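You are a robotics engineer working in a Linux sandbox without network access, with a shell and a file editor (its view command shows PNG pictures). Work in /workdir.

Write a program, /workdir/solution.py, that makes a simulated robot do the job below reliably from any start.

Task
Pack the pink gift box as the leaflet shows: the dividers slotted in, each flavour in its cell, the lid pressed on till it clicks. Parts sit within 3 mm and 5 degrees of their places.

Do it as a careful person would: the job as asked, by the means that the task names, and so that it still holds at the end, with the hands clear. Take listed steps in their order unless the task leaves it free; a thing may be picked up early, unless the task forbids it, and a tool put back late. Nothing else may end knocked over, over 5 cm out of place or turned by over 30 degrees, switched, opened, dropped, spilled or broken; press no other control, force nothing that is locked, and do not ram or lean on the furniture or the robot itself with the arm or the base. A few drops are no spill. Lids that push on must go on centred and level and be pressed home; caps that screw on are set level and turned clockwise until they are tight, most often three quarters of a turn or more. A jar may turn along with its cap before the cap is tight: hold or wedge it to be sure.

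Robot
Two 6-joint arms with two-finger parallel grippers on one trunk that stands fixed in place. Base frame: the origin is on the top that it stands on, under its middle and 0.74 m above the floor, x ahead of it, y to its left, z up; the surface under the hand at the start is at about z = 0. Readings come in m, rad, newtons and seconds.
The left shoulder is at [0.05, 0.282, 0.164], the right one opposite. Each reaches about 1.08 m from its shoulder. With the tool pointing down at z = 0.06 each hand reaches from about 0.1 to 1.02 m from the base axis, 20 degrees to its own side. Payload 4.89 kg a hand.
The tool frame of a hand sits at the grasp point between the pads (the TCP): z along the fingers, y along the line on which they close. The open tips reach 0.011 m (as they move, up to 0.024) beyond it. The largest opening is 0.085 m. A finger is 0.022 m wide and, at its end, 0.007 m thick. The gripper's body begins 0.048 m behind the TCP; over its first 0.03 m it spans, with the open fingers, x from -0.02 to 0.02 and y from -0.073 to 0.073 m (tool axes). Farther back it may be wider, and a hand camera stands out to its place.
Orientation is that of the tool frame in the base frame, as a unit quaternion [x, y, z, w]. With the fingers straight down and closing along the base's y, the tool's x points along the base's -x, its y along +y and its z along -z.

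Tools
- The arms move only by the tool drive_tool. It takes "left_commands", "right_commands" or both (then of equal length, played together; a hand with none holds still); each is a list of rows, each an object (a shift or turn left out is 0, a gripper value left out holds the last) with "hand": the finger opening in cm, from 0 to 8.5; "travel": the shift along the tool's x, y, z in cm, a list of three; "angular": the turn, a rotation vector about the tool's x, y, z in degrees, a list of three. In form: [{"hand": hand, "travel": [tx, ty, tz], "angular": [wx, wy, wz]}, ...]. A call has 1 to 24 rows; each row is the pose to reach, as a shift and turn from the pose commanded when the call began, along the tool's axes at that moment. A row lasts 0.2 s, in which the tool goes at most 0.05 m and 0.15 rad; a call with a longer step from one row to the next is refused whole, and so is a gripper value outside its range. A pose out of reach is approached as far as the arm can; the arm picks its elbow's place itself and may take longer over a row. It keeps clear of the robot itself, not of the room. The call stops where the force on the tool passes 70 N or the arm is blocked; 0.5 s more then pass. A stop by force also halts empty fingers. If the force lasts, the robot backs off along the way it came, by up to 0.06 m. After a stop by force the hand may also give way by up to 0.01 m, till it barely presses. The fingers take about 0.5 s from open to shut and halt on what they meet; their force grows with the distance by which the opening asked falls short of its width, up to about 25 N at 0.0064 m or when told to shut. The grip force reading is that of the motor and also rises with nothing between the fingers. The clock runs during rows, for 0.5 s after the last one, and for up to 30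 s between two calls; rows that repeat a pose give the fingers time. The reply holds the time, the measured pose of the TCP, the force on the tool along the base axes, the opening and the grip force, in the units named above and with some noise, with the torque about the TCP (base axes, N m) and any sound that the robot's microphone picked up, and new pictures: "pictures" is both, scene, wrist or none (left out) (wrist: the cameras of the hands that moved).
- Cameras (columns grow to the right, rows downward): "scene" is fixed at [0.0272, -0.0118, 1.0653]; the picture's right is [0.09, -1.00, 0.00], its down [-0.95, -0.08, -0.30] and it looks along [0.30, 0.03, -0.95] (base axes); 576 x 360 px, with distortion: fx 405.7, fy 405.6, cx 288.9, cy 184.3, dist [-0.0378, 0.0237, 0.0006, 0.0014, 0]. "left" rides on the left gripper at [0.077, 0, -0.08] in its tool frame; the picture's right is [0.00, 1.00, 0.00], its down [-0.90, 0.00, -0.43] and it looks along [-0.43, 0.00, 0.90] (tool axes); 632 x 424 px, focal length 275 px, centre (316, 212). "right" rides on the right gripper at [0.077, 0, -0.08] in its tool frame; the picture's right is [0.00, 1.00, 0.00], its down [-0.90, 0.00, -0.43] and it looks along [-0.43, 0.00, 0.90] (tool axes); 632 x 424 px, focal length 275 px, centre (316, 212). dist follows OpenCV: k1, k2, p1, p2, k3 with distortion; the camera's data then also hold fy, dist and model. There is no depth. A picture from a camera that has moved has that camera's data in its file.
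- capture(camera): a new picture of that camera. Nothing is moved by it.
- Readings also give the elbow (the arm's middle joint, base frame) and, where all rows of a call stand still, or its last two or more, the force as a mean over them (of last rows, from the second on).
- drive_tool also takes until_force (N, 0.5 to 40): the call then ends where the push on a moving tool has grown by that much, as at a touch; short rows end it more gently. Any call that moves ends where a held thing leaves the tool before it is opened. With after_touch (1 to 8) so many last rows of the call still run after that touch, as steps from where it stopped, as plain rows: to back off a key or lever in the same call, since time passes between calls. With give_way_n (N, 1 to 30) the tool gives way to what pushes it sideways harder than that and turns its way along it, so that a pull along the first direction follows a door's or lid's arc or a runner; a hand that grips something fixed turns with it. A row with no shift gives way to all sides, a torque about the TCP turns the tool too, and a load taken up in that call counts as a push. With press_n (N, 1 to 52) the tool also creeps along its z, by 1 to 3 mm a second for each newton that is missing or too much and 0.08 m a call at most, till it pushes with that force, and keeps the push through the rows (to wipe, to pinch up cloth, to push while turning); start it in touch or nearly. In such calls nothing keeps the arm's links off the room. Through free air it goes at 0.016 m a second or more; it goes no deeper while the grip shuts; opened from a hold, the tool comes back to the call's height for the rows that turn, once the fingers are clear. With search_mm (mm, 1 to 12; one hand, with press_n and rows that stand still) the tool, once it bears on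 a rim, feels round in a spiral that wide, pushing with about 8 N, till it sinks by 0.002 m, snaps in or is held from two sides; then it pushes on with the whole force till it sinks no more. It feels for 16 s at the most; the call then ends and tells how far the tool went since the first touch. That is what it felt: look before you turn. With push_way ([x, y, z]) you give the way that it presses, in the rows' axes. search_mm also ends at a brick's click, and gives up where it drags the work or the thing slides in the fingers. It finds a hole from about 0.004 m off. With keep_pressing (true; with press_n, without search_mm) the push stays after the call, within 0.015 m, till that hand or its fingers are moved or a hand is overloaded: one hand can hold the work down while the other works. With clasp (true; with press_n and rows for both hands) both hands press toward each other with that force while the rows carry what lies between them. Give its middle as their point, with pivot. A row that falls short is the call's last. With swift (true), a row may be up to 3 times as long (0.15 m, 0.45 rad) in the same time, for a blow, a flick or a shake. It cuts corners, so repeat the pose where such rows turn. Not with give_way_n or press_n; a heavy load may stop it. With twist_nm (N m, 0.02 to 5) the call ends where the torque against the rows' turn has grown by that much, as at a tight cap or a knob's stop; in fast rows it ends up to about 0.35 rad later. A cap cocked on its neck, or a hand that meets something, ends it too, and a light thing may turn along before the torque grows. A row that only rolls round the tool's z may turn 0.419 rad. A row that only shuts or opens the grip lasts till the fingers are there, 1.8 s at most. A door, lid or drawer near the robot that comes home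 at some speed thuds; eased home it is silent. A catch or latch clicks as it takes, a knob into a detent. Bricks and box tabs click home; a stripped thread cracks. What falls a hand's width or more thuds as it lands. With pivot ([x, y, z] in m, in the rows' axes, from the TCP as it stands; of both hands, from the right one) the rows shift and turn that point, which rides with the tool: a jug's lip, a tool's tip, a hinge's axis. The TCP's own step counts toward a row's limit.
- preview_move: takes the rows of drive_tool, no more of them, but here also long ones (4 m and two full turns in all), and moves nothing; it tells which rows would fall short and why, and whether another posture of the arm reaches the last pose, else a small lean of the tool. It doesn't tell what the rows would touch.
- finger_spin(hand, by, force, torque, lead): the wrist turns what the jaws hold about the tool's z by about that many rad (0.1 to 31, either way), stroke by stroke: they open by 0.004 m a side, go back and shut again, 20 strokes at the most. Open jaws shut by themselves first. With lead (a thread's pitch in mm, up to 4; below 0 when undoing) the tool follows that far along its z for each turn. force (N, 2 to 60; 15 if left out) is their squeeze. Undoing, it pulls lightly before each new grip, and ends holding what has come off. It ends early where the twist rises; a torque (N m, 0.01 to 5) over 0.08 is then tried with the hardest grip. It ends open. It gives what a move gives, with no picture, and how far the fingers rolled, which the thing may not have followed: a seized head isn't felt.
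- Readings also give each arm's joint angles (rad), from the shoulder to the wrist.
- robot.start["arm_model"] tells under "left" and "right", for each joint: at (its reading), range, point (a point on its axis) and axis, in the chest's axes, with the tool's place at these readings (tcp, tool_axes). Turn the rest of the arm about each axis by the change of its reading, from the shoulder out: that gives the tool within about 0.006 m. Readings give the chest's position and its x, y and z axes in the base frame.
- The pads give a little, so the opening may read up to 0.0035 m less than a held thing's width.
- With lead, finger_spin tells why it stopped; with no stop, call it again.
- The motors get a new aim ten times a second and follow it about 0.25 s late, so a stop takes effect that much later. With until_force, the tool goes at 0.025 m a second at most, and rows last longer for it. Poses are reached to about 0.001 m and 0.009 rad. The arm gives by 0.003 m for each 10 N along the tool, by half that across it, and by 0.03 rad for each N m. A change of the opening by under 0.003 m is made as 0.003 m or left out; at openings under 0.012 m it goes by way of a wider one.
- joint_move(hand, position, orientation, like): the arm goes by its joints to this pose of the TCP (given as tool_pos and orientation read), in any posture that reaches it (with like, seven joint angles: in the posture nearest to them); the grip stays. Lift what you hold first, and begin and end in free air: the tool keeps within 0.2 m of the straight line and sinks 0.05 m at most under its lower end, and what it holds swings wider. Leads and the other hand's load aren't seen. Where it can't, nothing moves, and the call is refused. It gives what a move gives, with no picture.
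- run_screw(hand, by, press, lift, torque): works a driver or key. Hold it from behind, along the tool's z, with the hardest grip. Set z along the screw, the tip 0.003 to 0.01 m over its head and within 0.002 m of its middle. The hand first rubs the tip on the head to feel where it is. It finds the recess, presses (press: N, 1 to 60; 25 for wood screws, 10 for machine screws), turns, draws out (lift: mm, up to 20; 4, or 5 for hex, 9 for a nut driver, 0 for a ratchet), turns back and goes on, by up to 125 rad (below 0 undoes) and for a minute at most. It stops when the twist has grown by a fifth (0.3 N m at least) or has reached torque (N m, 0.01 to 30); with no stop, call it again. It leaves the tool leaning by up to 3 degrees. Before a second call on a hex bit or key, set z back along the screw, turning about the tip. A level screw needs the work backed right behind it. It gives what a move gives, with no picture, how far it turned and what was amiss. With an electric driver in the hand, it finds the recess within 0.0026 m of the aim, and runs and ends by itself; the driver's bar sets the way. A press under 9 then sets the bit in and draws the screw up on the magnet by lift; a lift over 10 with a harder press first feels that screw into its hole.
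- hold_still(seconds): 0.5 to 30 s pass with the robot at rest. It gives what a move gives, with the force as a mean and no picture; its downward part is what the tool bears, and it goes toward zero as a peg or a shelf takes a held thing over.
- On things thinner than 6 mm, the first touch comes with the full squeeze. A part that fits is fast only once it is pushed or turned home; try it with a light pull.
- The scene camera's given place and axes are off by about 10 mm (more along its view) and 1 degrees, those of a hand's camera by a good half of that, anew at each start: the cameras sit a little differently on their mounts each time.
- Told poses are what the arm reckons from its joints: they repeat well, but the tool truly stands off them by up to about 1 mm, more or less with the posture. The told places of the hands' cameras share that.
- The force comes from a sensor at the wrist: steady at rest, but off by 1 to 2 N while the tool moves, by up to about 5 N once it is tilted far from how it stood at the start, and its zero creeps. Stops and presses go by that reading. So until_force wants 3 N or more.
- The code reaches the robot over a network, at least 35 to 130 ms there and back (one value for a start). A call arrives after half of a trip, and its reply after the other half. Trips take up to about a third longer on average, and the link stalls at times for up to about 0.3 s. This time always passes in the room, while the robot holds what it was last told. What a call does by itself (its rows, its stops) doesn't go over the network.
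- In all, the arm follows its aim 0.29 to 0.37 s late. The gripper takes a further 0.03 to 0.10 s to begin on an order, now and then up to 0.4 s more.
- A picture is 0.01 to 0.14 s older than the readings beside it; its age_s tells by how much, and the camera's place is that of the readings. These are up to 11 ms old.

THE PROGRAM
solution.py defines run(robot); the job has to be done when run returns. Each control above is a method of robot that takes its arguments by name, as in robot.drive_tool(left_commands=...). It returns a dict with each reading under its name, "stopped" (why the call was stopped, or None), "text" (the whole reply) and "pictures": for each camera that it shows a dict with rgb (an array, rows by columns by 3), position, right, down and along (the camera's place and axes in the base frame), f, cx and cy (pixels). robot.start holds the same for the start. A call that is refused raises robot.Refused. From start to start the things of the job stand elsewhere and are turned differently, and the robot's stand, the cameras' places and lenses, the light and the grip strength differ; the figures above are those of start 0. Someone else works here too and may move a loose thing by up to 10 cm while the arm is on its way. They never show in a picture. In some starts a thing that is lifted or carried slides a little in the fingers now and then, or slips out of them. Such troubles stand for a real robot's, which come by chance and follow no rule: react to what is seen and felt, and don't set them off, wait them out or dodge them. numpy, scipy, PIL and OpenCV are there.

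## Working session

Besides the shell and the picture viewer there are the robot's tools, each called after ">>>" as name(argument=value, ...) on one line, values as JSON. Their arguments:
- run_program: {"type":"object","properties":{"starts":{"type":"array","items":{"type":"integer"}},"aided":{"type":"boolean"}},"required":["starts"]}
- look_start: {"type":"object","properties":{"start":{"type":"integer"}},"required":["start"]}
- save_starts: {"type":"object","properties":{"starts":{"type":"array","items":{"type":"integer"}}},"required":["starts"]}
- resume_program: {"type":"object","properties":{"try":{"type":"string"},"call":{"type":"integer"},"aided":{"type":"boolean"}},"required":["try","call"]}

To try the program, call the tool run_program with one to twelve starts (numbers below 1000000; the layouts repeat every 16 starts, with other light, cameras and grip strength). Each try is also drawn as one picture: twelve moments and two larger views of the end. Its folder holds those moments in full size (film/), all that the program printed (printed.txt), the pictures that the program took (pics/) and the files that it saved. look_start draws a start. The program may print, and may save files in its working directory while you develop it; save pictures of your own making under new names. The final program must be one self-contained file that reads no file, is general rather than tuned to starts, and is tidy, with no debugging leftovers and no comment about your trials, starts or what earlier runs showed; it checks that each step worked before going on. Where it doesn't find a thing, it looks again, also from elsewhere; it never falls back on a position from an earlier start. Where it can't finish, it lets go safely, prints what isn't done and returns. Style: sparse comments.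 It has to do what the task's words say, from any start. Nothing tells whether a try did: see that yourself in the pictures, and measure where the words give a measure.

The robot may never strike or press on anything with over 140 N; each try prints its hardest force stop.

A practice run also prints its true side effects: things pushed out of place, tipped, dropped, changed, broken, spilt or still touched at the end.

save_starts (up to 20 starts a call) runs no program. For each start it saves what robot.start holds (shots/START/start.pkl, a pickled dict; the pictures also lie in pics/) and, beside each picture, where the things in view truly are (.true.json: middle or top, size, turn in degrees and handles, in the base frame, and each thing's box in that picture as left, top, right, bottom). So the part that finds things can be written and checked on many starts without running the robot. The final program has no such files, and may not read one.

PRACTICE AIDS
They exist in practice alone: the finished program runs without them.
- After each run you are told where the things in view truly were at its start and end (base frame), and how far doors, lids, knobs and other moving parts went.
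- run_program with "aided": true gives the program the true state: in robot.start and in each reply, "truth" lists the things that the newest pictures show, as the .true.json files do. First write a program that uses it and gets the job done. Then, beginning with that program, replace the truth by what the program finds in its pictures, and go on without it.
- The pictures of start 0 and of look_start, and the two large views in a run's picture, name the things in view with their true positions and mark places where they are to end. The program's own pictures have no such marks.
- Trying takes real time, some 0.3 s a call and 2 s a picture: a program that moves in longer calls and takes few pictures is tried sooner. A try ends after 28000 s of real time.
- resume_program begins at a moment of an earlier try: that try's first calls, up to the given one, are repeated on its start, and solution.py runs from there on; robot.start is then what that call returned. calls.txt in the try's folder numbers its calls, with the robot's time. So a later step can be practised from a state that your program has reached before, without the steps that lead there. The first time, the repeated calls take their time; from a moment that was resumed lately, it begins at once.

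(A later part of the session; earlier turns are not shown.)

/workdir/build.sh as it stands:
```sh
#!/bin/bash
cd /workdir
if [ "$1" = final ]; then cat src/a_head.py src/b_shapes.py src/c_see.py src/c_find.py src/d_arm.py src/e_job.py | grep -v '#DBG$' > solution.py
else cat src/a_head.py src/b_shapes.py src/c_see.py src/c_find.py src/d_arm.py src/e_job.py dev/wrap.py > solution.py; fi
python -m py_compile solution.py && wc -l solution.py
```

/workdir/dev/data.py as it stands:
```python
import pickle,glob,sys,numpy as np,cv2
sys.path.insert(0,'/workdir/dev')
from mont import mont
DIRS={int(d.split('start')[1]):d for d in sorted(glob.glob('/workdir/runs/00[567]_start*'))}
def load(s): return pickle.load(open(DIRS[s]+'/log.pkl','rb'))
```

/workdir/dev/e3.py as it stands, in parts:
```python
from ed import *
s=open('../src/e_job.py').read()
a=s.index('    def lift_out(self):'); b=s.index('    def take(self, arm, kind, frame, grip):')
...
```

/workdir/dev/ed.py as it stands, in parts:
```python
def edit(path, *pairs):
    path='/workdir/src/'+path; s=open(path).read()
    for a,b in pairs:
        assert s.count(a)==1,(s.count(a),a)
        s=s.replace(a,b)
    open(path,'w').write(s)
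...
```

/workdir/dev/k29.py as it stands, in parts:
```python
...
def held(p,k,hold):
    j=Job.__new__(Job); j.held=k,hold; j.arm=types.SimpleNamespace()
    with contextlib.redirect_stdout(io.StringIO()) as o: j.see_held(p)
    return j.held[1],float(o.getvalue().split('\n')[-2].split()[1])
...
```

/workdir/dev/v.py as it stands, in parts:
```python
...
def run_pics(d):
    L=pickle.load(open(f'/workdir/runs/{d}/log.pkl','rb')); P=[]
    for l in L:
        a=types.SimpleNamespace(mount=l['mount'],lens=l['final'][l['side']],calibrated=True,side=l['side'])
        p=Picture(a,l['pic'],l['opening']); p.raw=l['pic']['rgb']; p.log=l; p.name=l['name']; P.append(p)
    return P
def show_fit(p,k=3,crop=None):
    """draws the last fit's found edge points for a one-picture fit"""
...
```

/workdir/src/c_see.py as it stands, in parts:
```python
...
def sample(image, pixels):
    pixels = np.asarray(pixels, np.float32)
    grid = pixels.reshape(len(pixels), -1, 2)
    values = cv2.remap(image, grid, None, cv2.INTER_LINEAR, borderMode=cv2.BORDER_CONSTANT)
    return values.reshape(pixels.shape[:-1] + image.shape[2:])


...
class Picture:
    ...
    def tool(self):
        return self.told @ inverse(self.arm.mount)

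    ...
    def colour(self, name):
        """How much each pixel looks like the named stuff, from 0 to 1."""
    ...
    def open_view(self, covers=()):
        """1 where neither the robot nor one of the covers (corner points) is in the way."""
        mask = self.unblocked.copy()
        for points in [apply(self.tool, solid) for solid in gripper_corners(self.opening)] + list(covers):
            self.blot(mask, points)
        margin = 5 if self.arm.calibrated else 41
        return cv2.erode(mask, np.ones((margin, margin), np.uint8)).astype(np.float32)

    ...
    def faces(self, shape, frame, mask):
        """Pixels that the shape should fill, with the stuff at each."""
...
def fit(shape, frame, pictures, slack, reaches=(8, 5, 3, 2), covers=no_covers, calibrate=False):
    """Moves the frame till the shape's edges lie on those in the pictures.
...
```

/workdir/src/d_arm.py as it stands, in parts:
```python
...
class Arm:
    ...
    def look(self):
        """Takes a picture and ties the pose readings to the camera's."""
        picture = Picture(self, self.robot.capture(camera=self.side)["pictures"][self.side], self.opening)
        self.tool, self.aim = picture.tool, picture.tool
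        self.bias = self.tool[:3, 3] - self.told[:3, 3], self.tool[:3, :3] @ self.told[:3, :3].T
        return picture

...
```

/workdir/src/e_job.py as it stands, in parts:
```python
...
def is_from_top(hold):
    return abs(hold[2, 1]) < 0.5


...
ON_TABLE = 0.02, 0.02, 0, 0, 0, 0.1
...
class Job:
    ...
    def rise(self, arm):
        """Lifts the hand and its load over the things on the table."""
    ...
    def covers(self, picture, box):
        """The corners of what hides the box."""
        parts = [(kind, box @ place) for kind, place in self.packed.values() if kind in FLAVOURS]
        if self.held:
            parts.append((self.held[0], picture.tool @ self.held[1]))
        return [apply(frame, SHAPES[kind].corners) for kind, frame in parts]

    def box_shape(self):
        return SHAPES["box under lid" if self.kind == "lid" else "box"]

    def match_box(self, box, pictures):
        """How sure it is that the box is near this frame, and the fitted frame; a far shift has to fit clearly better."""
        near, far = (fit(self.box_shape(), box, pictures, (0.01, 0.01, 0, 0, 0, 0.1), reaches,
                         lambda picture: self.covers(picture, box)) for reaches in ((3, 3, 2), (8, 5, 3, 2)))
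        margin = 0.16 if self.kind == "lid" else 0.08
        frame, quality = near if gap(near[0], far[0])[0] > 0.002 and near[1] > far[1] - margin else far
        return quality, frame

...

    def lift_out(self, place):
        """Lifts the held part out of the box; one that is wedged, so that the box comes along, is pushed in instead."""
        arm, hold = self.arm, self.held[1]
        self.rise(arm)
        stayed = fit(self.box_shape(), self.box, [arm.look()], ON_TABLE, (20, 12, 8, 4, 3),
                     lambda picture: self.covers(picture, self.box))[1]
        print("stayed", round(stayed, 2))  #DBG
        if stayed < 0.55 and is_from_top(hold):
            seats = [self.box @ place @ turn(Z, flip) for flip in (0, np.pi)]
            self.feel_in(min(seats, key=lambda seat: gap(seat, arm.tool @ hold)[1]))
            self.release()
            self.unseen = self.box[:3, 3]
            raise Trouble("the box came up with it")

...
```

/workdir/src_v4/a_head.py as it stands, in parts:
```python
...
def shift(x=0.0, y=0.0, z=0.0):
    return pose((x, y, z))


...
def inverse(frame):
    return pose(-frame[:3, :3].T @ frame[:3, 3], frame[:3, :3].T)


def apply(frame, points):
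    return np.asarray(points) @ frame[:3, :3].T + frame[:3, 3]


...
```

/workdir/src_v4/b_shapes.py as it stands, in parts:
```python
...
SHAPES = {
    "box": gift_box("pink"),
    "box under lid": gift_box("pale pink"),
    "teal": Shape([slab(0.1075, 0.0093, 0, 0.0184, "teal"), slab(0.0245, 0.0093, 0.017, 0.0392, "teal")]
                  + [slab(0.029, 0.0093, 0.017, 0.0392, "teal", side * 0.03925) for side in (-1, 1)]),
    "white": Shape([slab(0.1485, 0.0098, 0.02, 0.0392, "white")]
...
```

```bash
cd /workdir; cat src/c_see.py; cat dev/v.py | head -80
```

```text
# ---------------------------------------------------------------- seeing

TABLE_TINT = np.array([1.0, 0.96, 0.87], np.float32)
HUES = {"pink": (353, 17, 0.2), "pale pink": (357, 19, 0.06), "teal": (158, 33, 0.11), "pandan": (95, 27, 0.22),
        "vanilla": (56, 11, 0.3), "biscuit": (35, 9, 0.38), "chocolate": (12, 16, 0.14)}
RACK_HUE = 34
EDGE_TINTS = {"pink": (1, -1.04, 0), "pale pink": (2.5, -2.6, 0), "teal": (-1.4, 1, 0.5)}


def told_camera(shot):
    return pose(shot["position"], Rotation.from_matrix(np.c_[shot["right"], shot["down"], shot["along"]]).as_matrix())


def ramp(value, low, high):
    return np.clip((value - low) / (high - low), 0, 1)


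def sample(image, pixels):
    pixels = np.asarray(pixels, np.float32)
    grid = pixels.reshape(len(pixels), -1, 2)
    values = cv2.remap(image, grid, None, cv2.INTER_LINEAR, borderMode=cv2.BORDER_CONSTANT)
    return values.reshape(pixels.shape[:-1] + image.shape[2:])


def gripper_corners(opening):
    half, reach = opening / 2, finger_reach(opening)
    solids = [corners((-0.038, -0.04, -0.1), (0.038, 0.04, -0.066))]
    for side in ([1, 1, 1], [1, -1, 1]):
        pad = corners((-0.011, half, reach - 0.04), (0.011, half + 0.011, reach - 0.001))
        link = corners((-0.014, half - 0.001, reach - 0.06), (0.014, half + 0.023, reach - 0.034))
        root = corners((-0.02, 0.008, -0.09), (0.02, 0.045 + 0.35 * half, -0.07))
        solids += [np.vstack([pad, link]) * side, np.vstack([link, root]) * side]
    return solids


class Picture:
    """One picture of a hand camera, with its colours taken relative to the table's."""

    def __init__(self, arm, shot, opening):
        self.arm, self.told, self.opening = arm, told_camera(shot), opening
        self.focal, self.middle = shot["f"], np.array([shot["cx"], shot["cy"]]) - 0.5
        rgb = cv2.GaussianBlur(shot["rgb"].astype(np.float32), (0, 0), 0.7)
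        few = rgb[::4, ::4].reshape(-1, 3)
        pale = few[(few.min(1) > 0.62 * few.max(1)) & (few.max(1) > 0.5 * np.percentile(few.max(1), 90))]
        self.rgb = rgb / np.median(pale if len(pale) > 200 else few, 0) * TABLE_TINT
        self.maps, self.unblocked = {}, np.ones(rgb.shape[:2], np.uint8)

    @property
    def camera(self):
        return self.told @ self.arm.lens

    @property
    def tool(self):
        return self.told @ inverse(self.arm.mount)

    def project(self, points, camera=None):
        local = apply(inverse(self.camera if camera is None else camera), points)
        return self.middle + self.focal * local[..., :2] / np.maximum(local[..., 2:], 1e-3)

    def rays(self, pixels):
        flat = (pixels - self.middle) / self.focal
        return np.concatenate([flat, np.ones_like(flat[..., :1])], -1) @ self.camera[:3, :3].T

    def colour(self, name):
        """How much each pixel looks like the named stuff, from 0 to 1."""
        if name not in self.maps:
            hue, strength, light = cv2.split(cv2.cvtColor(self.rgb, cv2.COLOR_RGB2HSV))
            if name == "white":
                likeness = ramp(strength, 0.3, 0.2) * ramp(light, 0.3, 0.45)
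            else:
                middle, spread, least = HUES[name]
                off = np.abs((hue - middle + 180) % 360 - 180)
                likeness = ramp(off, spread + 3, spread - 3) * ramp(strength, least - 0.06, least + 0.06) * ramp(light, 0.08, 0.14)
                if name == "chocolate":
                    likeness *= ramp(light, 0.9, 0.7) * ramp(strength, 0.8, 0.66)
            self.maps[name] = likeness.astype(np.float32)
        return self.maps[name]

    def brightness(self):
        """High where a pixel is lighter and less yellow than the table."""
        return 3 * np.clip(self.rgb[..., 2], 0.75, 1.15) + 3 * np.clip(self.rgb[..., 2] - self.rgb[..., 0], -0.15, 0)

    def baked(self):
        """High on biscuit, which is lighter than the wooden racks."""
        return self.colour("biscuit") * ramp(self.rgb[..., 0], 0.4, 1.0)

    def blot(self, mask, points):
        cv2.fillConvexPoly(mask, cv2.convexHull(np.clip(self.project(points), -5000, 5000).round().astype(np.int32)), 0)

    def block_out(self, links):
        """Leaves out what these links of an arm, each (end, end, radius), hide."""
        ball = unit(np.random.default_rng(0).normal(size=(80, 3)))
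        for a, b, radius in links:
            for middle in np.linspace(a, b, 9):
                if apply(inverse(self.camera), middle)[2] > radius + 0.02:
                    self.blot(self.unblocked, middle + radius * ball)

    def open_view(self, covers=()):
        """1 where neither the robot nor one of the covers (corner points) is in the way."""
        mask = self.unblocked.copy()
        for points in [apply(self.tool, solid) for solid in gripper_corners(self.opening)] + list(covers):
            self.blot(mask, points)
        margin = 5 if self.arm.calibrated else 41
        return cv2.erode(mask, np.ones((margin, margin), np.uint8)).astype(np.float32)

    def shows(self, point):
        return sample(self.open_view(), self.project(point[None]))[0] > 0.99

    def edges(self, shape, frame, mask):
        """Points on the shape's visible edges, their outward normals in the picture, and what lies inside."""
        points = apply(frame, shape.points)
        pixels = self.project(points)
        along = self.project(points + 0.001 * shape.tangents @ frame[:3, :3].T) - pixels
        normals = unit(along) @ [[0, 1], [-1, 0]]
        eye = apply(inverse(frame), self.camera[:3, 3])
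        (a, a_face, a_far), (b, b_face, b_far) = (
            shape.cast(eye, self.rays(pixels + side * normals) @ frame[:3, :3]) for side in (-0.6, 0.6))
        depth = apply(inverse(self.camera), points)[:, 2]
        uppermost = np.abs(frame[2, :3]).argmax()
        a_top, b_top = a_face == uppermost, b_face == uppermost
        swap = (shape.rank[b] > shape.rank[a]) | ((shape.rank[b] == shape.rank[a]) & b_top & ~a_top)
        normals[swap] *= -1
        inner, on_top = np.where(swap, b, a), np.where(swap, b_top, a_top)
        differ = (shape.stuff[a] != shape.stuff[b]) | ((uppermost in shape.creased) & (a_top != b_top))
        seen = np.maximum(a_far, b_far) > depth - 0.002
        keep = differ & seen & (inner >= 0) & (sample(mask, pixels) > 0.99)
        keep &= norm(along) > 0.25 * self.focal * 0.001 / np.abs(depth)
        return shape.points[keep], pixels[keep], normals[keep], shape.stuff[inner[keep]], on_top[keep]

    def faces(self, shape, frame, mask):
        """Pixels that the shape should fill, with the stuff at each."""
        outline = self.project(apply(frame, shape.corners))
        low, high = np.maximum(outline.min(0), 0), np.minimum(outline.max(0), mask.shape[::-1])
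        pixels = low + np.random.default_rng(0).random((700, 2)) * np.maximum(high - low, 0)
        eye, rays = apply(inverse(frame), self.camera[:3, 3]), self.rays(pixels) @ frame[:3, :3]
        hit, _, far = shape.cast(eye, rays)
        keep = (hit >= 0) & (eye[2] + np.minimum(far, 9) * rays[:, 2] > shape.hidden) & (sample(mask, pixels) > 0.99)
        return pixels[keep], shape.stuff[hit[keep]]

    def snap_to_edges(self, shape, frame, mask, reach):
        """For each visible edge point: where the picture shows it along its normal, and how clearly."""
        points, pixels, normals, stuff, on_top = self.edges(shape, frame, mask)
        if not len(points):
            return points, pixels, normals, np.zeros(0)
        offsets = np.arange(-reach - 2.5, reach + 2.6, 0.5)
        lines = pixels[:, None] + offsets[:, None] * normals[:, None]
        sideways = (normals @ [[0, 1], [-1, 0]])[:, None]
        profile = np.mean([sample(self.rgb, lines + step * sideways) for step in (-2, -1, 0, 1, 2)], 0)
        change = profile[:, 6:-4] - profile[:, 4:-6]
        slope = norm(change)
        fits = sample(mask, lines)[:, 10:] * sample(mask, lines)[:, :-10]
        for name in set(stuff):
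            mine = stuff == name
            if name in EDGE_TINTS:
                slope[mine] = np.maximum(-change[mine] @ EDGE_TINTS[name], 0)
            like = sample(self.colour(name), lines[mine])
            inside, outside = np.maximum(like[:, :-10], like[:, 2:-8]), np.minimum(like[:, 10:], like[:, 8:-2])
            top, darker = on_top[mine, None], change[mine][..., 2 if name == "white" else 0] < 0
            by_colour = ramp(inside - outside, 0, 0.6)
            if name == "white":
                fits[mine] *= inside * np.where(top & ~darker & bool(shape.creased), 0.25, 1)
            elif name == "biscuit":
                fits[mine] *= np.maximum(by_colour, 0.8 * inside * (top & darker))
            else:
                fits[mine] *= by_colour
        merit = fits * slope / (slope + np.where(stuff == "white", 0.02, 0.06)[:, None])
        at = np.argmax(merit * (1 - 0.3 * (offsets[5:-5] / reach) ** 2), 1)
        rows = np.arange(len(at))
        clear = merit[rows, at]
        for _ in range(3):
            at = np.clip(at, 1, slope.shape[1] - 2)
            at = at - 1 + np.argmax([slope[rows, at - 1], slope[rows, at], slope[rows, at + 1]], 0)
        clear *= (at > 0) & (at < slope.shape[1] - 1)
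        at = np.clip(at, 1, slope.shape[1] - 2)
        before, peak, after = (slope[rows, at + step] for step in (-1, 0, 1))
        fine = np.clip(0.5 * (after - before) / np.maximum(2 * peak - before - after, 1e-6), -1, 1)
        return points, pixels + (offsets[5:-5][at] + 0.5 * fine)[:, None] * normals, normals, clear


def nudge(change):
    return pose(change[:3], Rotation.from_rotvec(change[3:6]).as_matrix())


def no_covers(picture):
    return ()


def fit(shape, frame, pictures, slack, reaches=(8, 5, 3, 2), covers=no_covers, calibrate=False):
    """Moves the frame till the shape's edges lie on those in the pictures.

    slack holds the expected error along and about the frame's axes; covers gives what hides the shape in a
    picture. With calibrate the camera's mount is solved too. Returns the frame and the share of visible edge
    points that were found where they belong.
    """
    spread = np.r_[slack, np.array([0.006, 0.006, 0.012, 0.01, 0.01, 0.01]) * calibrate]
    free = np.flatnonzero(spread)
    change, start, arm = np.zeros(12), frame, pictures[0].arm
    lens = arm.lens
    masks = [picture.open_view(covers(picture)) for picture in pictures]
    for reach in reaches:
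        found = [picture.snap_to_edges(shape, frame, mask, reach) for picture, mask in zip(pictures, masks)]
        clear = np.concatenate([edge[3] for edge in found])
        if len(clear) < min(12, len(free)):
            return start, 0.0

        def misses(trial):
            moved, bent = start @ nudge(trial), lens @ nudge(trial[6:])
            return np.concatenate([
                np.sum((picture.project(apply(moved, points), picture.told @ bent if calibrate else None)
                        - pixels) * normals, 1) for picture, (points, pixels, normals, _) in zip(pictures, found)])

        miss = misses(change)
        slopes = np.stack([(misses(change + 1e-5 * np.eye(12)[i]) - miss) / 1e-5 for i in free], 1)
        step = np.zeros(len(free))
        for scale in (reach, reach / 2, reach / 3, reach / 4, reach / 4):
            weights = clear ** 2 / (1 + ((miss + slopes @ step) / scale) ** 2) ** 2
            step = -np.linalg.solve(slopes.T * weights @ slopes + np.diag(spread[free] ** -2.0),
                                    slopes.T @ (weights * miss) + change[free] / spread[free] ** 2)
        change[free] += step
        frame = start @ nudge(change)
        if calibrate:
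            arm.lens = lens @ nudge(change[6:])
    fit.last = (found, miss + slopes @ step, clear, slopes, weights)  #DBG
    return frame, float(np.mean(ramp(clear, 0.15, 0.45) * ramp(np.abs(miss + slopes @ step), 1.6, 0.8)))


import sys,types,time; sys.path.insert(0,'/workdir/dev')
from data import *
import os
for f in ['a_head','b_shapes','c_see','c_find','d_arm','e_job']:
    if os.path.exists(f'/workdir/src/{f}.py'): exec(compile(open(f'/workdir/src/{f}.py').read(),f,'exec'))
np.set_printoptions(precision=2,suppress=True,linewidth=160)
def tframe(t): return upright([*t['centre'][:2],t['foot_top_z'][0]],np.radians(t['yaw']))
def pics(s,cal=None,log=None):
    L,T=log or load(s); arms={}
    for k in('left','right'):
        Ms=[inverse(l['tool'])@told_camera(l['pic']) for l in L if l['side']==k]
        M=pose(np.mean([m[:3,3] for m in Ms],0),Rotation.from_matrix([m[:3,:3] for m in Ms]).mean().as_matrix())
        arms[k]=types.SimpleNamespace(mount=M,lens=np.eye(4),calibrated=False,side=k)
    if cal:
        for k in arms: arms[k].lens=cal[s,k][0]; arms[k].calibrated=True
    P=[]
    for l in L:
        p=Picture(arms[l['side']],l['pic'],l['opening']); p.name=l['name']; p.raw=l['pic']['rgb']; P.append(p)
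    return arms,P,T
def draw(p,items,k=2,mask=True):
    im=cv2.resize(p.raw,None,fx=k,fy=k,interpolation=cv2.INTER_CUBIC)
    m=p.open_view()
    if mask:
        for c in cv2.findContours(cv2.resize(m,None,fx=k,fy=k).astype(np.uint8),cv2.RETR_LIST,cv2.CHAIN_APPROX_NONE)[0]: cv2.polylines(im,[c],True,(0,160,255),1)
    for sh,F in items:
        for px in p.edges(sh,F,m)[1]: cv2.circle(im,tuple((((px+0.5)*k-0.5)*16).round().astype(int)),16,(0,0,255),-1,cv2.LINE_AA,4)
    return im
def kind(t):
    n=t['name']
    for k,w in (('box','pink gift'),('teal','teal'),('white','white div'),('lid','clear gift'),*((f,f) for f in FLAVOURS)):
        if w in n: return k
def run_pics(d):
    L=pickle.load(open(f'/workdir/runs/{d}/log.pkl','rb')); P=[]
    for l in L:
        a=types.SimpleNamespace(mount=l['mount'],lens=l['final'][l['side']],calibrated=True,side=l['side'])
        p=Picture(a,l['pic'],l['opening']); p.raw=l['pic']['rgb']; p.log=l; p.name=l['name']; P.append(p)
    return P
def show_fit(p,k=3,crop=None):
    """draws the last fit's found edge points for a one-picture fit"""
    im=cv2.resize(p.raw,None,fx=k,fy=k,interpolation=cv2.INTER_CUBIC)
    found,r,clear=fit.last[:3]; pts,px,nm,_=found[0]
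    P=lambda q:tuple((((q+0.5)*k-0.5)*16).round().astype(int))
    for q,n,e,c in zip(px,nm,r,clear):
        cv2.circle(im,P(q+e*n),20,(0,0,255),-1,cv2.LINE_AA,4)
        if c>0.15: cv2.circle(im,P(q),16,(0,255,0) if c>0.4 else (255,255,0),-1,cv2.LINE_AA,4)
    return im[crop[2]*k:crop[3]*k,crop[0]*k:crop[1]*k] if crop else im
```

```bash
cd /workdir/dev; cat > k90.py <<'E'
from v import *
ims=[]
for run in ('037_start15','035_start15','036_start13','036_start15','036_start9','036_start10','037_start13','037_start9','037_start10'):
    try: P=run_pics(run)
    except Exception as e: print(run,e); continue
    for i,p in enumerate(P):
        if p.name=='lift_out' or (run,i)==('035_start15',34):
            l=p.log; j=Job.__new__(Job); j.held=l['held']; j.packed=l['packed']; j.kind=l['held'][0]; j.box=l['box']
            b=[t for t in l['truth'] if t['name']=='pink gift box'][0]
            m=j.match_box(j.box,[p])[0]
            f,q=fit(j.box_shape(),j.box,[p],ON_TABLE,(20,12,8,4,3),lambda pic:j.covers(pic,j.box)); n=len(fit.last[2])
            print(run,i,j.kind,'box z',b['centre'][2],'tilt',b['tilt'],'match %.2f wide %.2f n %d'%(m,q,n),((f-j.box)[:2,3]*1000).round())
            if run=='037_start15': cv2.imwrite('/tmp/a.png',show_fit(p,2)[...,::-1])
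E
python k90.py; ls ../runs | grep 037
```

```text
037_start15 29 white box z 0.136 tilt 4 match 0.38 wide 0.79 n 141 [-14.   7.]
037_start15 76 white box z 0.023 tilt 0 match 1.00 wide 1.00 n 201 [-0. -0.]
035_start15 34 white box z 0.147 tilt 3 match 0.00 wide 0.39 n 127 [ 1. 10.]
036_start13 35 white box z 0.13 tilt 5 match 0.27 wide 0.36 n 138 [-6. -1.]
036_start13 36 white box z 0.13 tilt 5 match 0.32 wide 0.37 n 137 [-6. -1.]
036_start15 23 teal box z 0.023 tilt 0 match 0.99 wide 0.99 n 223 [ 3. -2.]
036_start15 24 teal box z 0.023 tilt 0 match 0.99 wide 0.99 n 223 [ 3. -2.]
036_start15 42 white box z 0.023 tilt 0 match 0.34 wide 1.00 n 176 [15. -3.]
036_start15 43 white box z 0.023 tilt 0 match 0.34 wide 1.00 n 176 [15. -3.]
036_start9 38 white box z 0.131 tilt 2 match 0.26 wide 0.30 n 184 [13. -5.]
036_start9 39 white box z 0.131 tilt 2 match 0.27 wide 0.30 n 185 [13. -5.]
036_start9 45 white box z 0.129 tilt 2 match 0.00 wide 0.03 n 209 [ 7. -5.]
036_start9 46 white box z 0.129 tilt 2 match 0.00 wide 0.03 n 208 [ 7. -5.]
036_start9 52 white box z 0.129 tilt 0 match 0.00 wide 0.03 n 146 [12. -8.]
036_start9 53 white box z 0.129 tilt 0 match 0.00 wide 0.03 n 146 [12. -9.]
036_start9 59 white box z 0.023 tilt 0 match 0.92 wide 0.93 n 116 [ 1. -0.]
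036_start9 74 pandan box z 0.023 tilt 0 match 0.97 wide 0.97 n 226 [-0. -0.]
036_start9 75 pandan box z 0.023 tilt 0 match 0.97 wide 0.97 n 226 [-0. -0.]
036_start9 109 chocolate box z 0.023 tilt 0 match 0.99 wide 1.00 n 60 [-0. -0.]
036_start9 110 chocolate box z 0.023 tilt 0 match 0.99 wide 0.99 n 60 [-0. -0.]
036_start9 135 lid box z 0.023 tilt 0 match 0.98 wide 0.98 n 197 [-1.  1.]
036_start9 136 lid box z 0.023 tilt 0 match 0.98 wide 0.99 n 196 [-1.  1.]
036_start10 80 lid box z 0.023 tilt 0 match 0.74 wide 0.74 n 201 [-2.  1.]
036_start10 81 lid box z 0.023 tilt 0 match 0.69 wide 0.69 n 201 [-2.  1.]
037_start13 29 white box z 0.023 tilt 0 match 1.00 wide 1.00 n 179 [1. 1.]
037_start13 43 white box z 0.023 tilt 0 match 1.00 wide 1.00 n 124 [1. 1.]
037_start9 37 white box z 0.023 tilt 0 match 0.96 wide 0.96 n 152 [0. 1.]
037_start9 49 white box z 0.023 tilt 0 match 1.00 wide 1.00 n 177 [-0.  0.]
037_start10 [Errno 2] No such file or directory: '/workdir/runs/037_start10/log.pkl'
037_start11
037_start13
037_start15
037_start3
037_start5
037_start9
```

View /tmp/a.png

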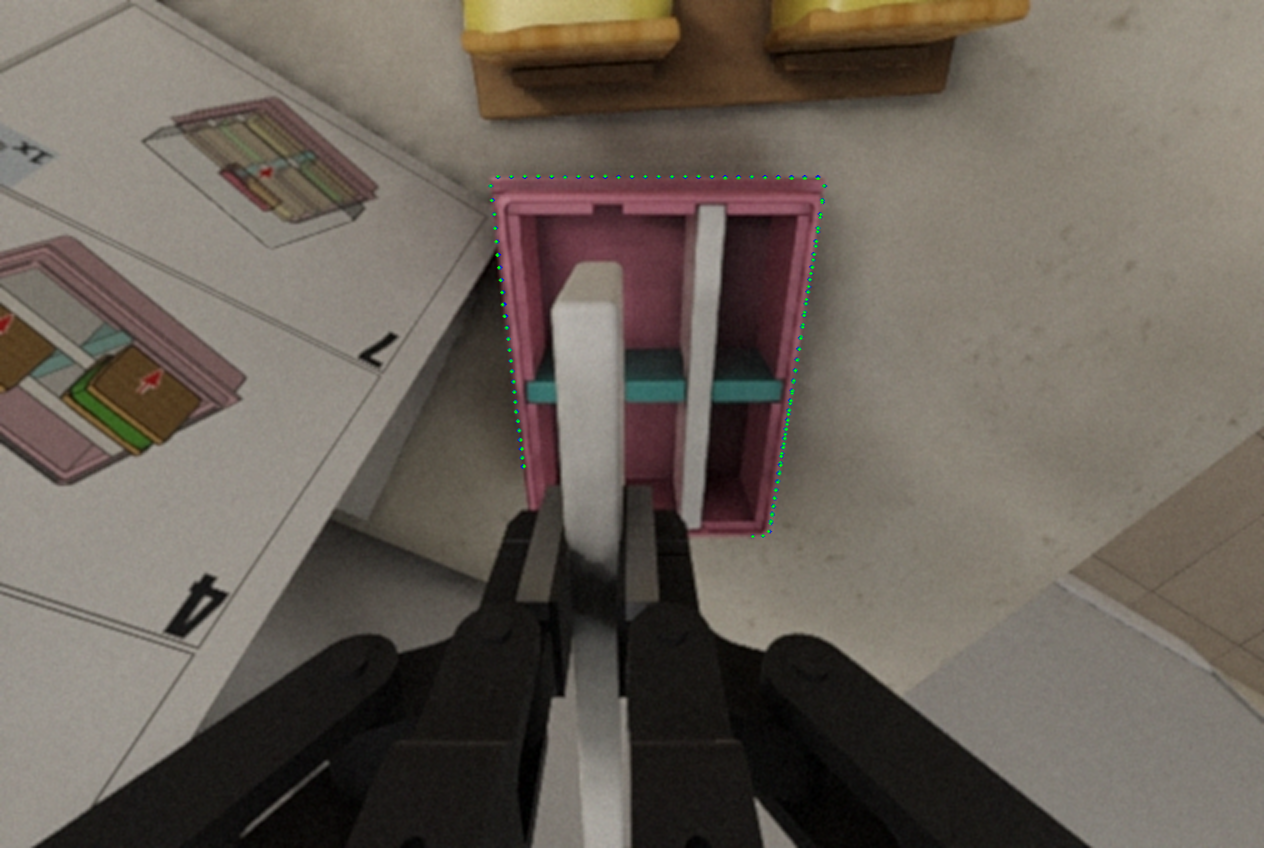

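```bash
cd /workdir/dev; sed -i "s/if run=='037_start15': cv2/if (run,i)==('037_start15',29): cv2/" k90.py; python k90.py | head -2
```

```text
037_start15 29 white box z 0.136 tilt 4 match 0.38 wide 0.79 n 141 [-14.   7.]
037_start15 76 white box z 0.023 tilt 0 match 1.00 wide 1.00 n 201 [-0. -0.]
```

View /tmp/a.png

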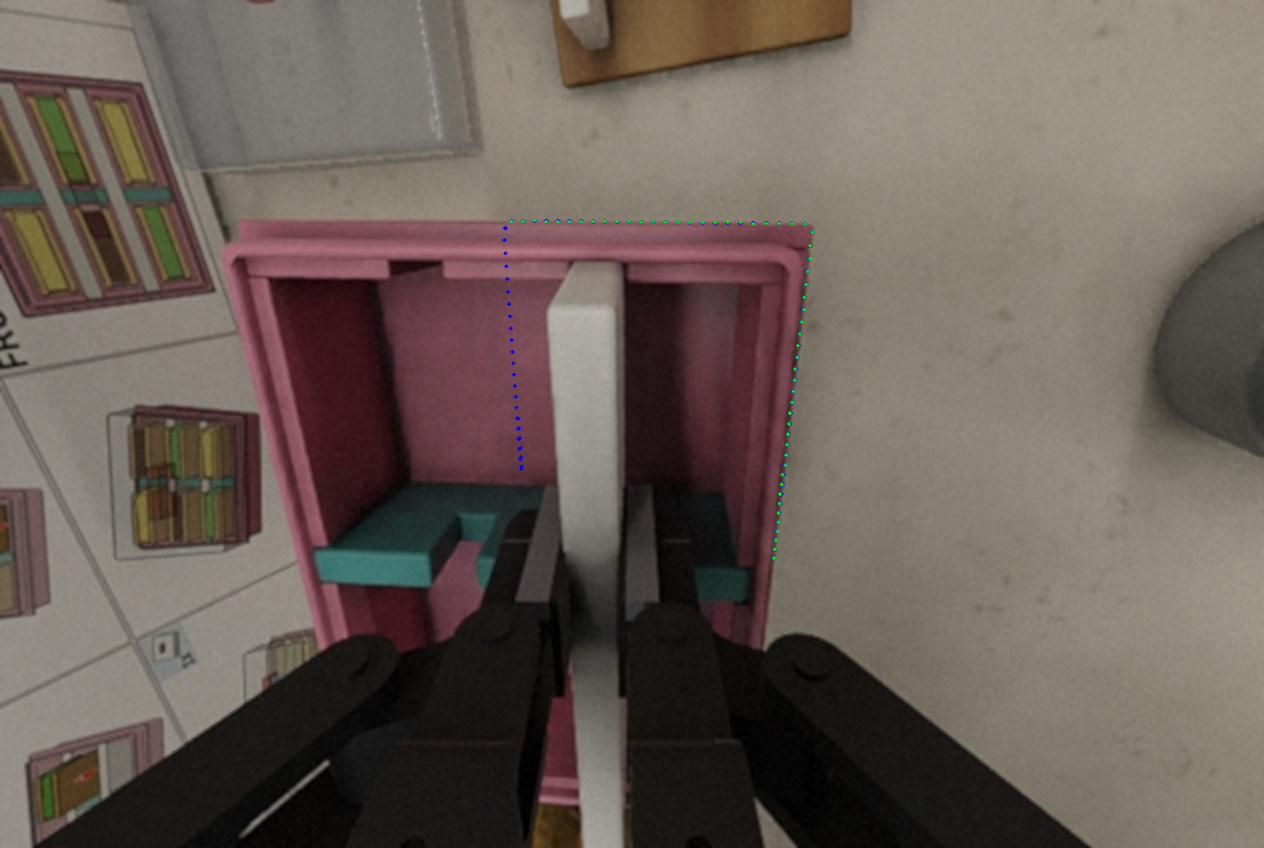

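```bash
cd /workdir/dev; sed -n 1,106p ../src/b_shapes.py; cat > k91.py <<'E'
from v import *
for run in ('037_start15','035_start15','036_start13','036_start15','036_start9','037_start13','037_start9','037_start11','037_start3','037_start5','036_start10'):
    try: P=run_pics(run)
    except Exception as e: print(run,e); continue
    for i,p in enumerate(P):
        if p.name=='lift_out' or (run,i)==('035_start15',34):
            l=p.log; j=Job.__new__(Job); j.held=l['held']; j.packed=l['packed']; j.kind=l['held'][0]; j.box=l['box']
            if j.kind=='lid': continue
            b=[t for t in l['truth'] if t['name']=='pink gift box'][0]
            lift=(p.tool@j.held[1])[2,3]-0.012
            lifted=shift(z=lift)@j.box
            mask=p.open_view(j.covers(p,j.box)+[apply(j.box,SHAPES['box'].corners)])
            px,stuff=p.faces(SHAPES['box'],lifted,mask)
            print(run,i,j.kind,'box z',b['centre'][2],'lift %.3f'%lift,len(px),'%.2f'%sample(p.colour('pink'),px).mean())
E
python k91.py
```

```text
# ---------------------------------------------------------------- the parts

def corners(low, high):
    return np.array(list(itertools.product(*zip(low, high))))


def slab(length, width, bottom, top, stuff, x=0.0, y=0.0):
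    return (x - length / 2, y - width / 2, bottom), (x + length / 2, y + width / 2, top), stuff


class Shape:
    """A part as a union of blocks; x runs along it and z points up from the middle of its foot.

    creased lists the axes whose faces stand out from their neighbours when they are uppermost.
    """

    def __init__(self, blocks, spacing=0.003, creased=()):
        self.creased, self.hidden, self.unchecked = creased, -1.0, ()
        self.low, self.high = (np.array([item[i] for item in blocks]) for i in (0, 1))
        names = [item[2] for item in blocks]
        self.stuff = np.array(names + [""])
        self.rank = np.array([len(names) - names.index(name) for name in names] + [0])
        self.size = self.high.max(0) - self.low.min(0)
        self.top = self.high[:, 2].max()
        self.corners = corners(self.low.min(0), self.high.max(0))
        self.middle = self.corners.mean(0)
        points, tangents = [], []
        for low, high, name in zip(self.low, self.high, names):
            for a, b in itertools.combinations(corners(low, high), 2):
                along, length = unit(b - a), norm(b - a)
                if np.count_nonzero(along) == 1 and length > 0.004 and name not in FLAVOURS:
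                    count, inset = max(6, round(length / spacing)), min(0.003, 0.35 * length) * along
                    points += list(np.linspace(a + inset, b - inset, count))
                    tangents += [along] * count
        self.points, self.tangents = np.array(points), np.array(tangents)

    def above(self, height):
        """The shape without what a rack or the box hides."""
        part, kept = copy.copy(self), self.points[:, 2] > height
        part.points, part.tangents, part.hidden = self.points[kept], self.tangents[kept], height
        return part

    def in_hand(self):
        """The shape from close by, where creases are faint and a filling glares; a biscuit's ends count most."""
        part = copy.copy(self)
        part.creased, part.unchecked = (), FLAVOURS
        if "biscuit" in self.stuff:
            kept = (self.tangents[:, 1] != 0) | (np.arange(len(self.points)) % 4 == 0)
            part.points, part.tangents = self.points[kept], self.tangents[kept]
        return part

    def cast(self, eye, rays):
        """The first block that each ray meets (-1 for none), the axis of the face it meets, and how far off."""
        rays = np.where(np.abs(rays) < 1e-9, 1e-9, rays)[:, None]
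        first, second = (self.low - eye) / rays, (self.high - eye) / rays
        entry = np.minimum(first, second)
        far = np.where((entry.max(2) < np.maximum(first, second).min(2)) & (entry.max(2) > 0), entry.max(2), np.inf)
        hit, rows = far.argmin(1), np.arange(len(far))
        return np.where(np.isfinite(far.min(1)), hit, -1), entry[rows, hit].argmax(1), far.min(1)


def biscuit(side):
    return slab(0.0587, 0.0048, 0.0014, 0.0601, "biscuit", y=side * 0.0079)


def cracker(flavour):
    filling = [slab(0.0566 - 2 * a, 0.011, 0.002 + b, 0.0586 - b, flavour) for a, b in ((0, 0.006), (0.002, 0.002), (0.006, 0))]
    return Shape([biscuit(-1), biscuit(1)] + filling, creased=(0, 2))


def gift_box(stuff):
    return Shape([slab(0.156, 0.1151, 0.042, 0.045, stuff), slab(0.1641, 0.1231, 0.0321, 0.0328, stuff),
                  slab(0.1537, 0.1127, 0, 0.042, stuff)], spacing=0.005)


DIVIDERS, FLAVOURS = ("teal", "white"), ("pandan", "vanilla", "chocolate")
SHAPES = {
    "box": gift_box("pink"),
    "box under lid": gift_box("pale pink"),
    "teal": Shape([slab(0.1075, 0.0093, 0, 0.0184, "teal"), slab(0.0245, 0.0093, 0.017, 0.0392, "teal")]
                  + [slab(0.029, 0.0093, 0.017, 0.0392, "teal", side * 0.03925) for side in (-1, 1)]),
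    "white": Shape([slab(0.1485, 0.0098, 0.02, 0.0392, "white")]
                   + [slab(0.0685, 0.0098, 0, 0.022, "white", side * 0.04) for side in (-1, 1)], creased=(0, 1, 2)),
    "lid": Shape([slab(0.0583, 0.0113, 0.0406, 0.0623, "pink")], spacing=0.002),
    **{flavour: cracker(flavour) for flavour in FLAVOURS}}
BULK = {"box": (0.164, 0.123, 0.046), "teal": (0.108, 0.01, 0.04), "white": (0.149, 0.01, 0.04),
        "lid": (0.163, 0.122, 0.04), **dict.fromkeys(FLAVOURS, (0.061, 0.022, 0.061))}


def symmetries(kind):
    """The turns that leave a part as it is."""
    centre = shift(*SHAPES[kind].middle)
    return [centre @ turn(Y, quarter * np.pi / 2) @ turn(Z, flip) @ inverse(centre)
            for quarter in range(4 if kind in FLAVOURS else 1) for flip in (0, np.pi)]


# The leaflet's steps, each with the part's place in the box's frame.
FLOOR, RIM, LID_SEAT = 0.004, 0.046, 0.034
FROM_ABOVE = (("vanilla", "chocolate"), ("chocolate", "pandan"), ("pandan", "vanilla"))
STEPS = ([("teal", upright((0, 0, FLOOR), np.pi / 2))]
         + [("white", shift(0, side * 0.0185, FLOOR)) for side in (-1, 1)]
         + [(flavour, shift(0.0765 * (row.index(flavour) - 0.5), 0.037 * (1 - number), FLOOR))
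            for flavour in FLAVOURS for number, row in enumerate(FROM_ABOVE) if flavour in row]
         + [("lid", shift(z=LID_SEAT))])


037_start15 29 white box z 0.136 lift 0.129 162 0.59
037_start15 76 white box z 0.023 lift 0.128 185 0.00
035_start15 34 white box z 0.147 lift 0.123 161 0.92
036_start13 35 white box z 0.13 lift 0.130 217 0.41
036_start13 36 white box z 0.13 lift 0.130 218 0.41
036_start15 23 teal box z 0.023 lift 0.130 256 0.02
036_start15 24 teal box z 0.023 lift 0.130 256 0.02
036_start15 42 white box z 0.023 lift 0.129 188 0.02
036_start15 43 white box z 0.023 lift 0.129 188 0.02
036_start9 38 white box z 0.131 lift 0.131 199 0.53
036_start9 39 white box z 0.131 lift 0.131 199 0.54
036_start9 45 white box z 0.129 lift 0.130 174 0.50
036_start9 46 white box z 0.129 lift 0.130 174 0.50
036_start9 52 white box z 0.129 lift 0.130 177 0.53
036_start9 53 white box z 0.129 lift 0.130 177 0.53
036_start9 59 white box z 0.023 lift 0.128 158 0.00
036_start9 74 pandan box z 0.023 lift 0.083 155 0.00
036_start9 75 pandan box z 0.023 lift 0.083 155 0.00
036_start9 109 chocolate box z 0.023 lift 0.084 174 0.00
036_start9 110 chocolate box z 0.023 lift 0.084 175 0.00
037_start13 29 white box z 0.023 lift 0.133 197 0.00
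037_start13 43 white box z 0.023 lift 0.143 229 0.01
037_start9 37 white box z 0.023 lift 0.141 211 0.00
037_start9 49 white box z 0.023 lift 0.135 223 0.00
037_start11 29 white box z 0.023 lift 0.144 213 0.00
037_start3 29 white box z 0.023 lift 0.143 234 0.00
037_start3 41 white box z 0.023 lift 0.143 256 0.00
037_start5 29 white box z 0.023 lift 0.142 199 0.02
037_start5 41 white box z 0.023 lift 0.130 307 0.00
```

```bash
cd /workdir/dev; cat > /tmp/e.py <<'E'
import sys; sys.path.insert(0,'/workdir/dev')
from ed import *
edit('e_job.py',('''        arm, hold = self.arm, self.held[1]
        self.rise(arm)
        stayed = fit(self.box_shape(), self.box, [arm.look()], ON_TABLE, (20, 12, 8, 4, 3),
                     lambda picture: self.covers(picture, self.box))[1]
        print("stayed", round(stayed, 2))  #DBG
        if stayed < 0.55 and is_from_top(hold):
''','''        arm, hold, low = self.arm, self.held[1], self.arm.tool
        self.rise(arm)
        if is_from_top(hold) and self.shows_box_at(arm.look(), arm.tool @ inverse(low) @ self.box):
'''),('''    def lift_out(self, place):
''','''    def shows_box_at(self, picture, lifted):
        """Whether the box's colour shows where it would only if the box were lifted to this frame."""
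        shape = self.box_shape()
        beside = picture.open_view(self.covers(picture, self.box) + [apply(self.box, shape.corners)])
        pixels = picture.faces(shape, lifted, beside)[0]
        print("lifted", len(pixels), len(pixels) and sample(picture.colour(shape.stuff[0]), pixels).mean())  #DBG
        return len(pixels) > 30 and sample(picture.colour(shape.stuff[0]), pixels).mean() > 0.25

    def lift_out(self, place):
'''))
E
python /tmp/e.py; cat > k92.py <<'E'
from v import *
for run in ('037_start15','036_start9','036_start10','036_start15'):
    P=run_pics(run)
    for i,p in enumerate(P):
        if p.name=='lift_out':
            l=p.log; j=Job.__new__(Job); j.held=l['held']; j.packed=l['packed']; j.kind=l['held'][0]; j.box=l['box']
            b=[t for t in l['truth'] if t['name']=='pink gift box'][0]
            lift=(p.tool@j.held[1])[2,3]-(0.04 if j.kind=='lid' else 0.012)
            print(run,i,j.kind,'box z',b['centre'][2],j.shows_box_at(p,shift(z=lift)@j.box))
E
python k92.py; cat drop4.py; grep -n "def tool" -A4 ../src/d_arm.py
```

```text
lifted 162 0.5903577
037_start15 29 white box z 0.136 True
lifted 185 5.9428585e-06
037_start15 76 white box z 0.023 False
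lifted 199 0.5345519
036_start9 38 white box z 0.131 True
lifted 199 0.53625214
036_start9 39 white box z 0.131 True
lifted 174 0.49918103
036_start9 45 white box z 0.129 True
lifted 174 0.49998635
036_start9 46 white box z 0.129 True
lifted 177 0.5307001
036_start9 52 white box z 0.129 True
lifted 177 0.52776575
036_start9 53 white box z 0.129 True
lifted 158 0.0
036_start9 59 white box z 0.023 False
lifted 155 0.0
036_start9 74 pandan box z 0.023 False
lifted 155 0.0
036_start9 75 pandan box z 0.023 False
lifted 174 0.0
036_start9 109 chocolate box z 0.023 False
lifted 175 0.0
036_start9 110 chocolate box z 0.023 False
lifted 120 0.0
036_start9 135 lid box z 0.023 False
lifted 121 3.1961714e-05
036_start9 136 lid box z 0.023 False
lifted 105 0.0
036_start10 80 lid box z 0.023 False
lifted 105 0.0
036_start10 81 lid box z 0.023 False
lifted 256 0.015792802
036_start15 23 teal box z 0.023 False
lifted 256 0.015853282
036_start15 24 teal box z 0.023 False
lifted 188 0.015973723
036_start15 42 white box z 0.023 False
lifted 188 0.01597611
036_start15 43 white box z 0.023 False

_bring, DROPPED = Job.bring, set()
def bring(self, place):
    step = len(self.packed)
    if step in DROPPED or step == 0: return _bring(self, place)
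    DROPPED.add(step)
    arm = self.arm
    turned = self.hover(place)
    arm.follow([shift(*(self.box[:3, 0] * 0.002)) @ self.over(turned, 0.075)], pace=0.2, rest=1, until_force=4)
    print("DROPPING", self.held[0])
    arm.load = NO_LOAD
    arm.set_grip(arm.opening + 0.006)
    arm.follow([arm.aim], rest=3)
    raise Trouble("DROPPED")
Job.bring = bring
def pack_all(self):
    for step in range(3):
        print("==", STEPS[step][0]); self.pack(step)
Job.pack_all = pack_all
```

```bash
cd /workdir; ./build.sh && cat dev/drop4.py >> solution.py
```

```text
1818 solution.py
```

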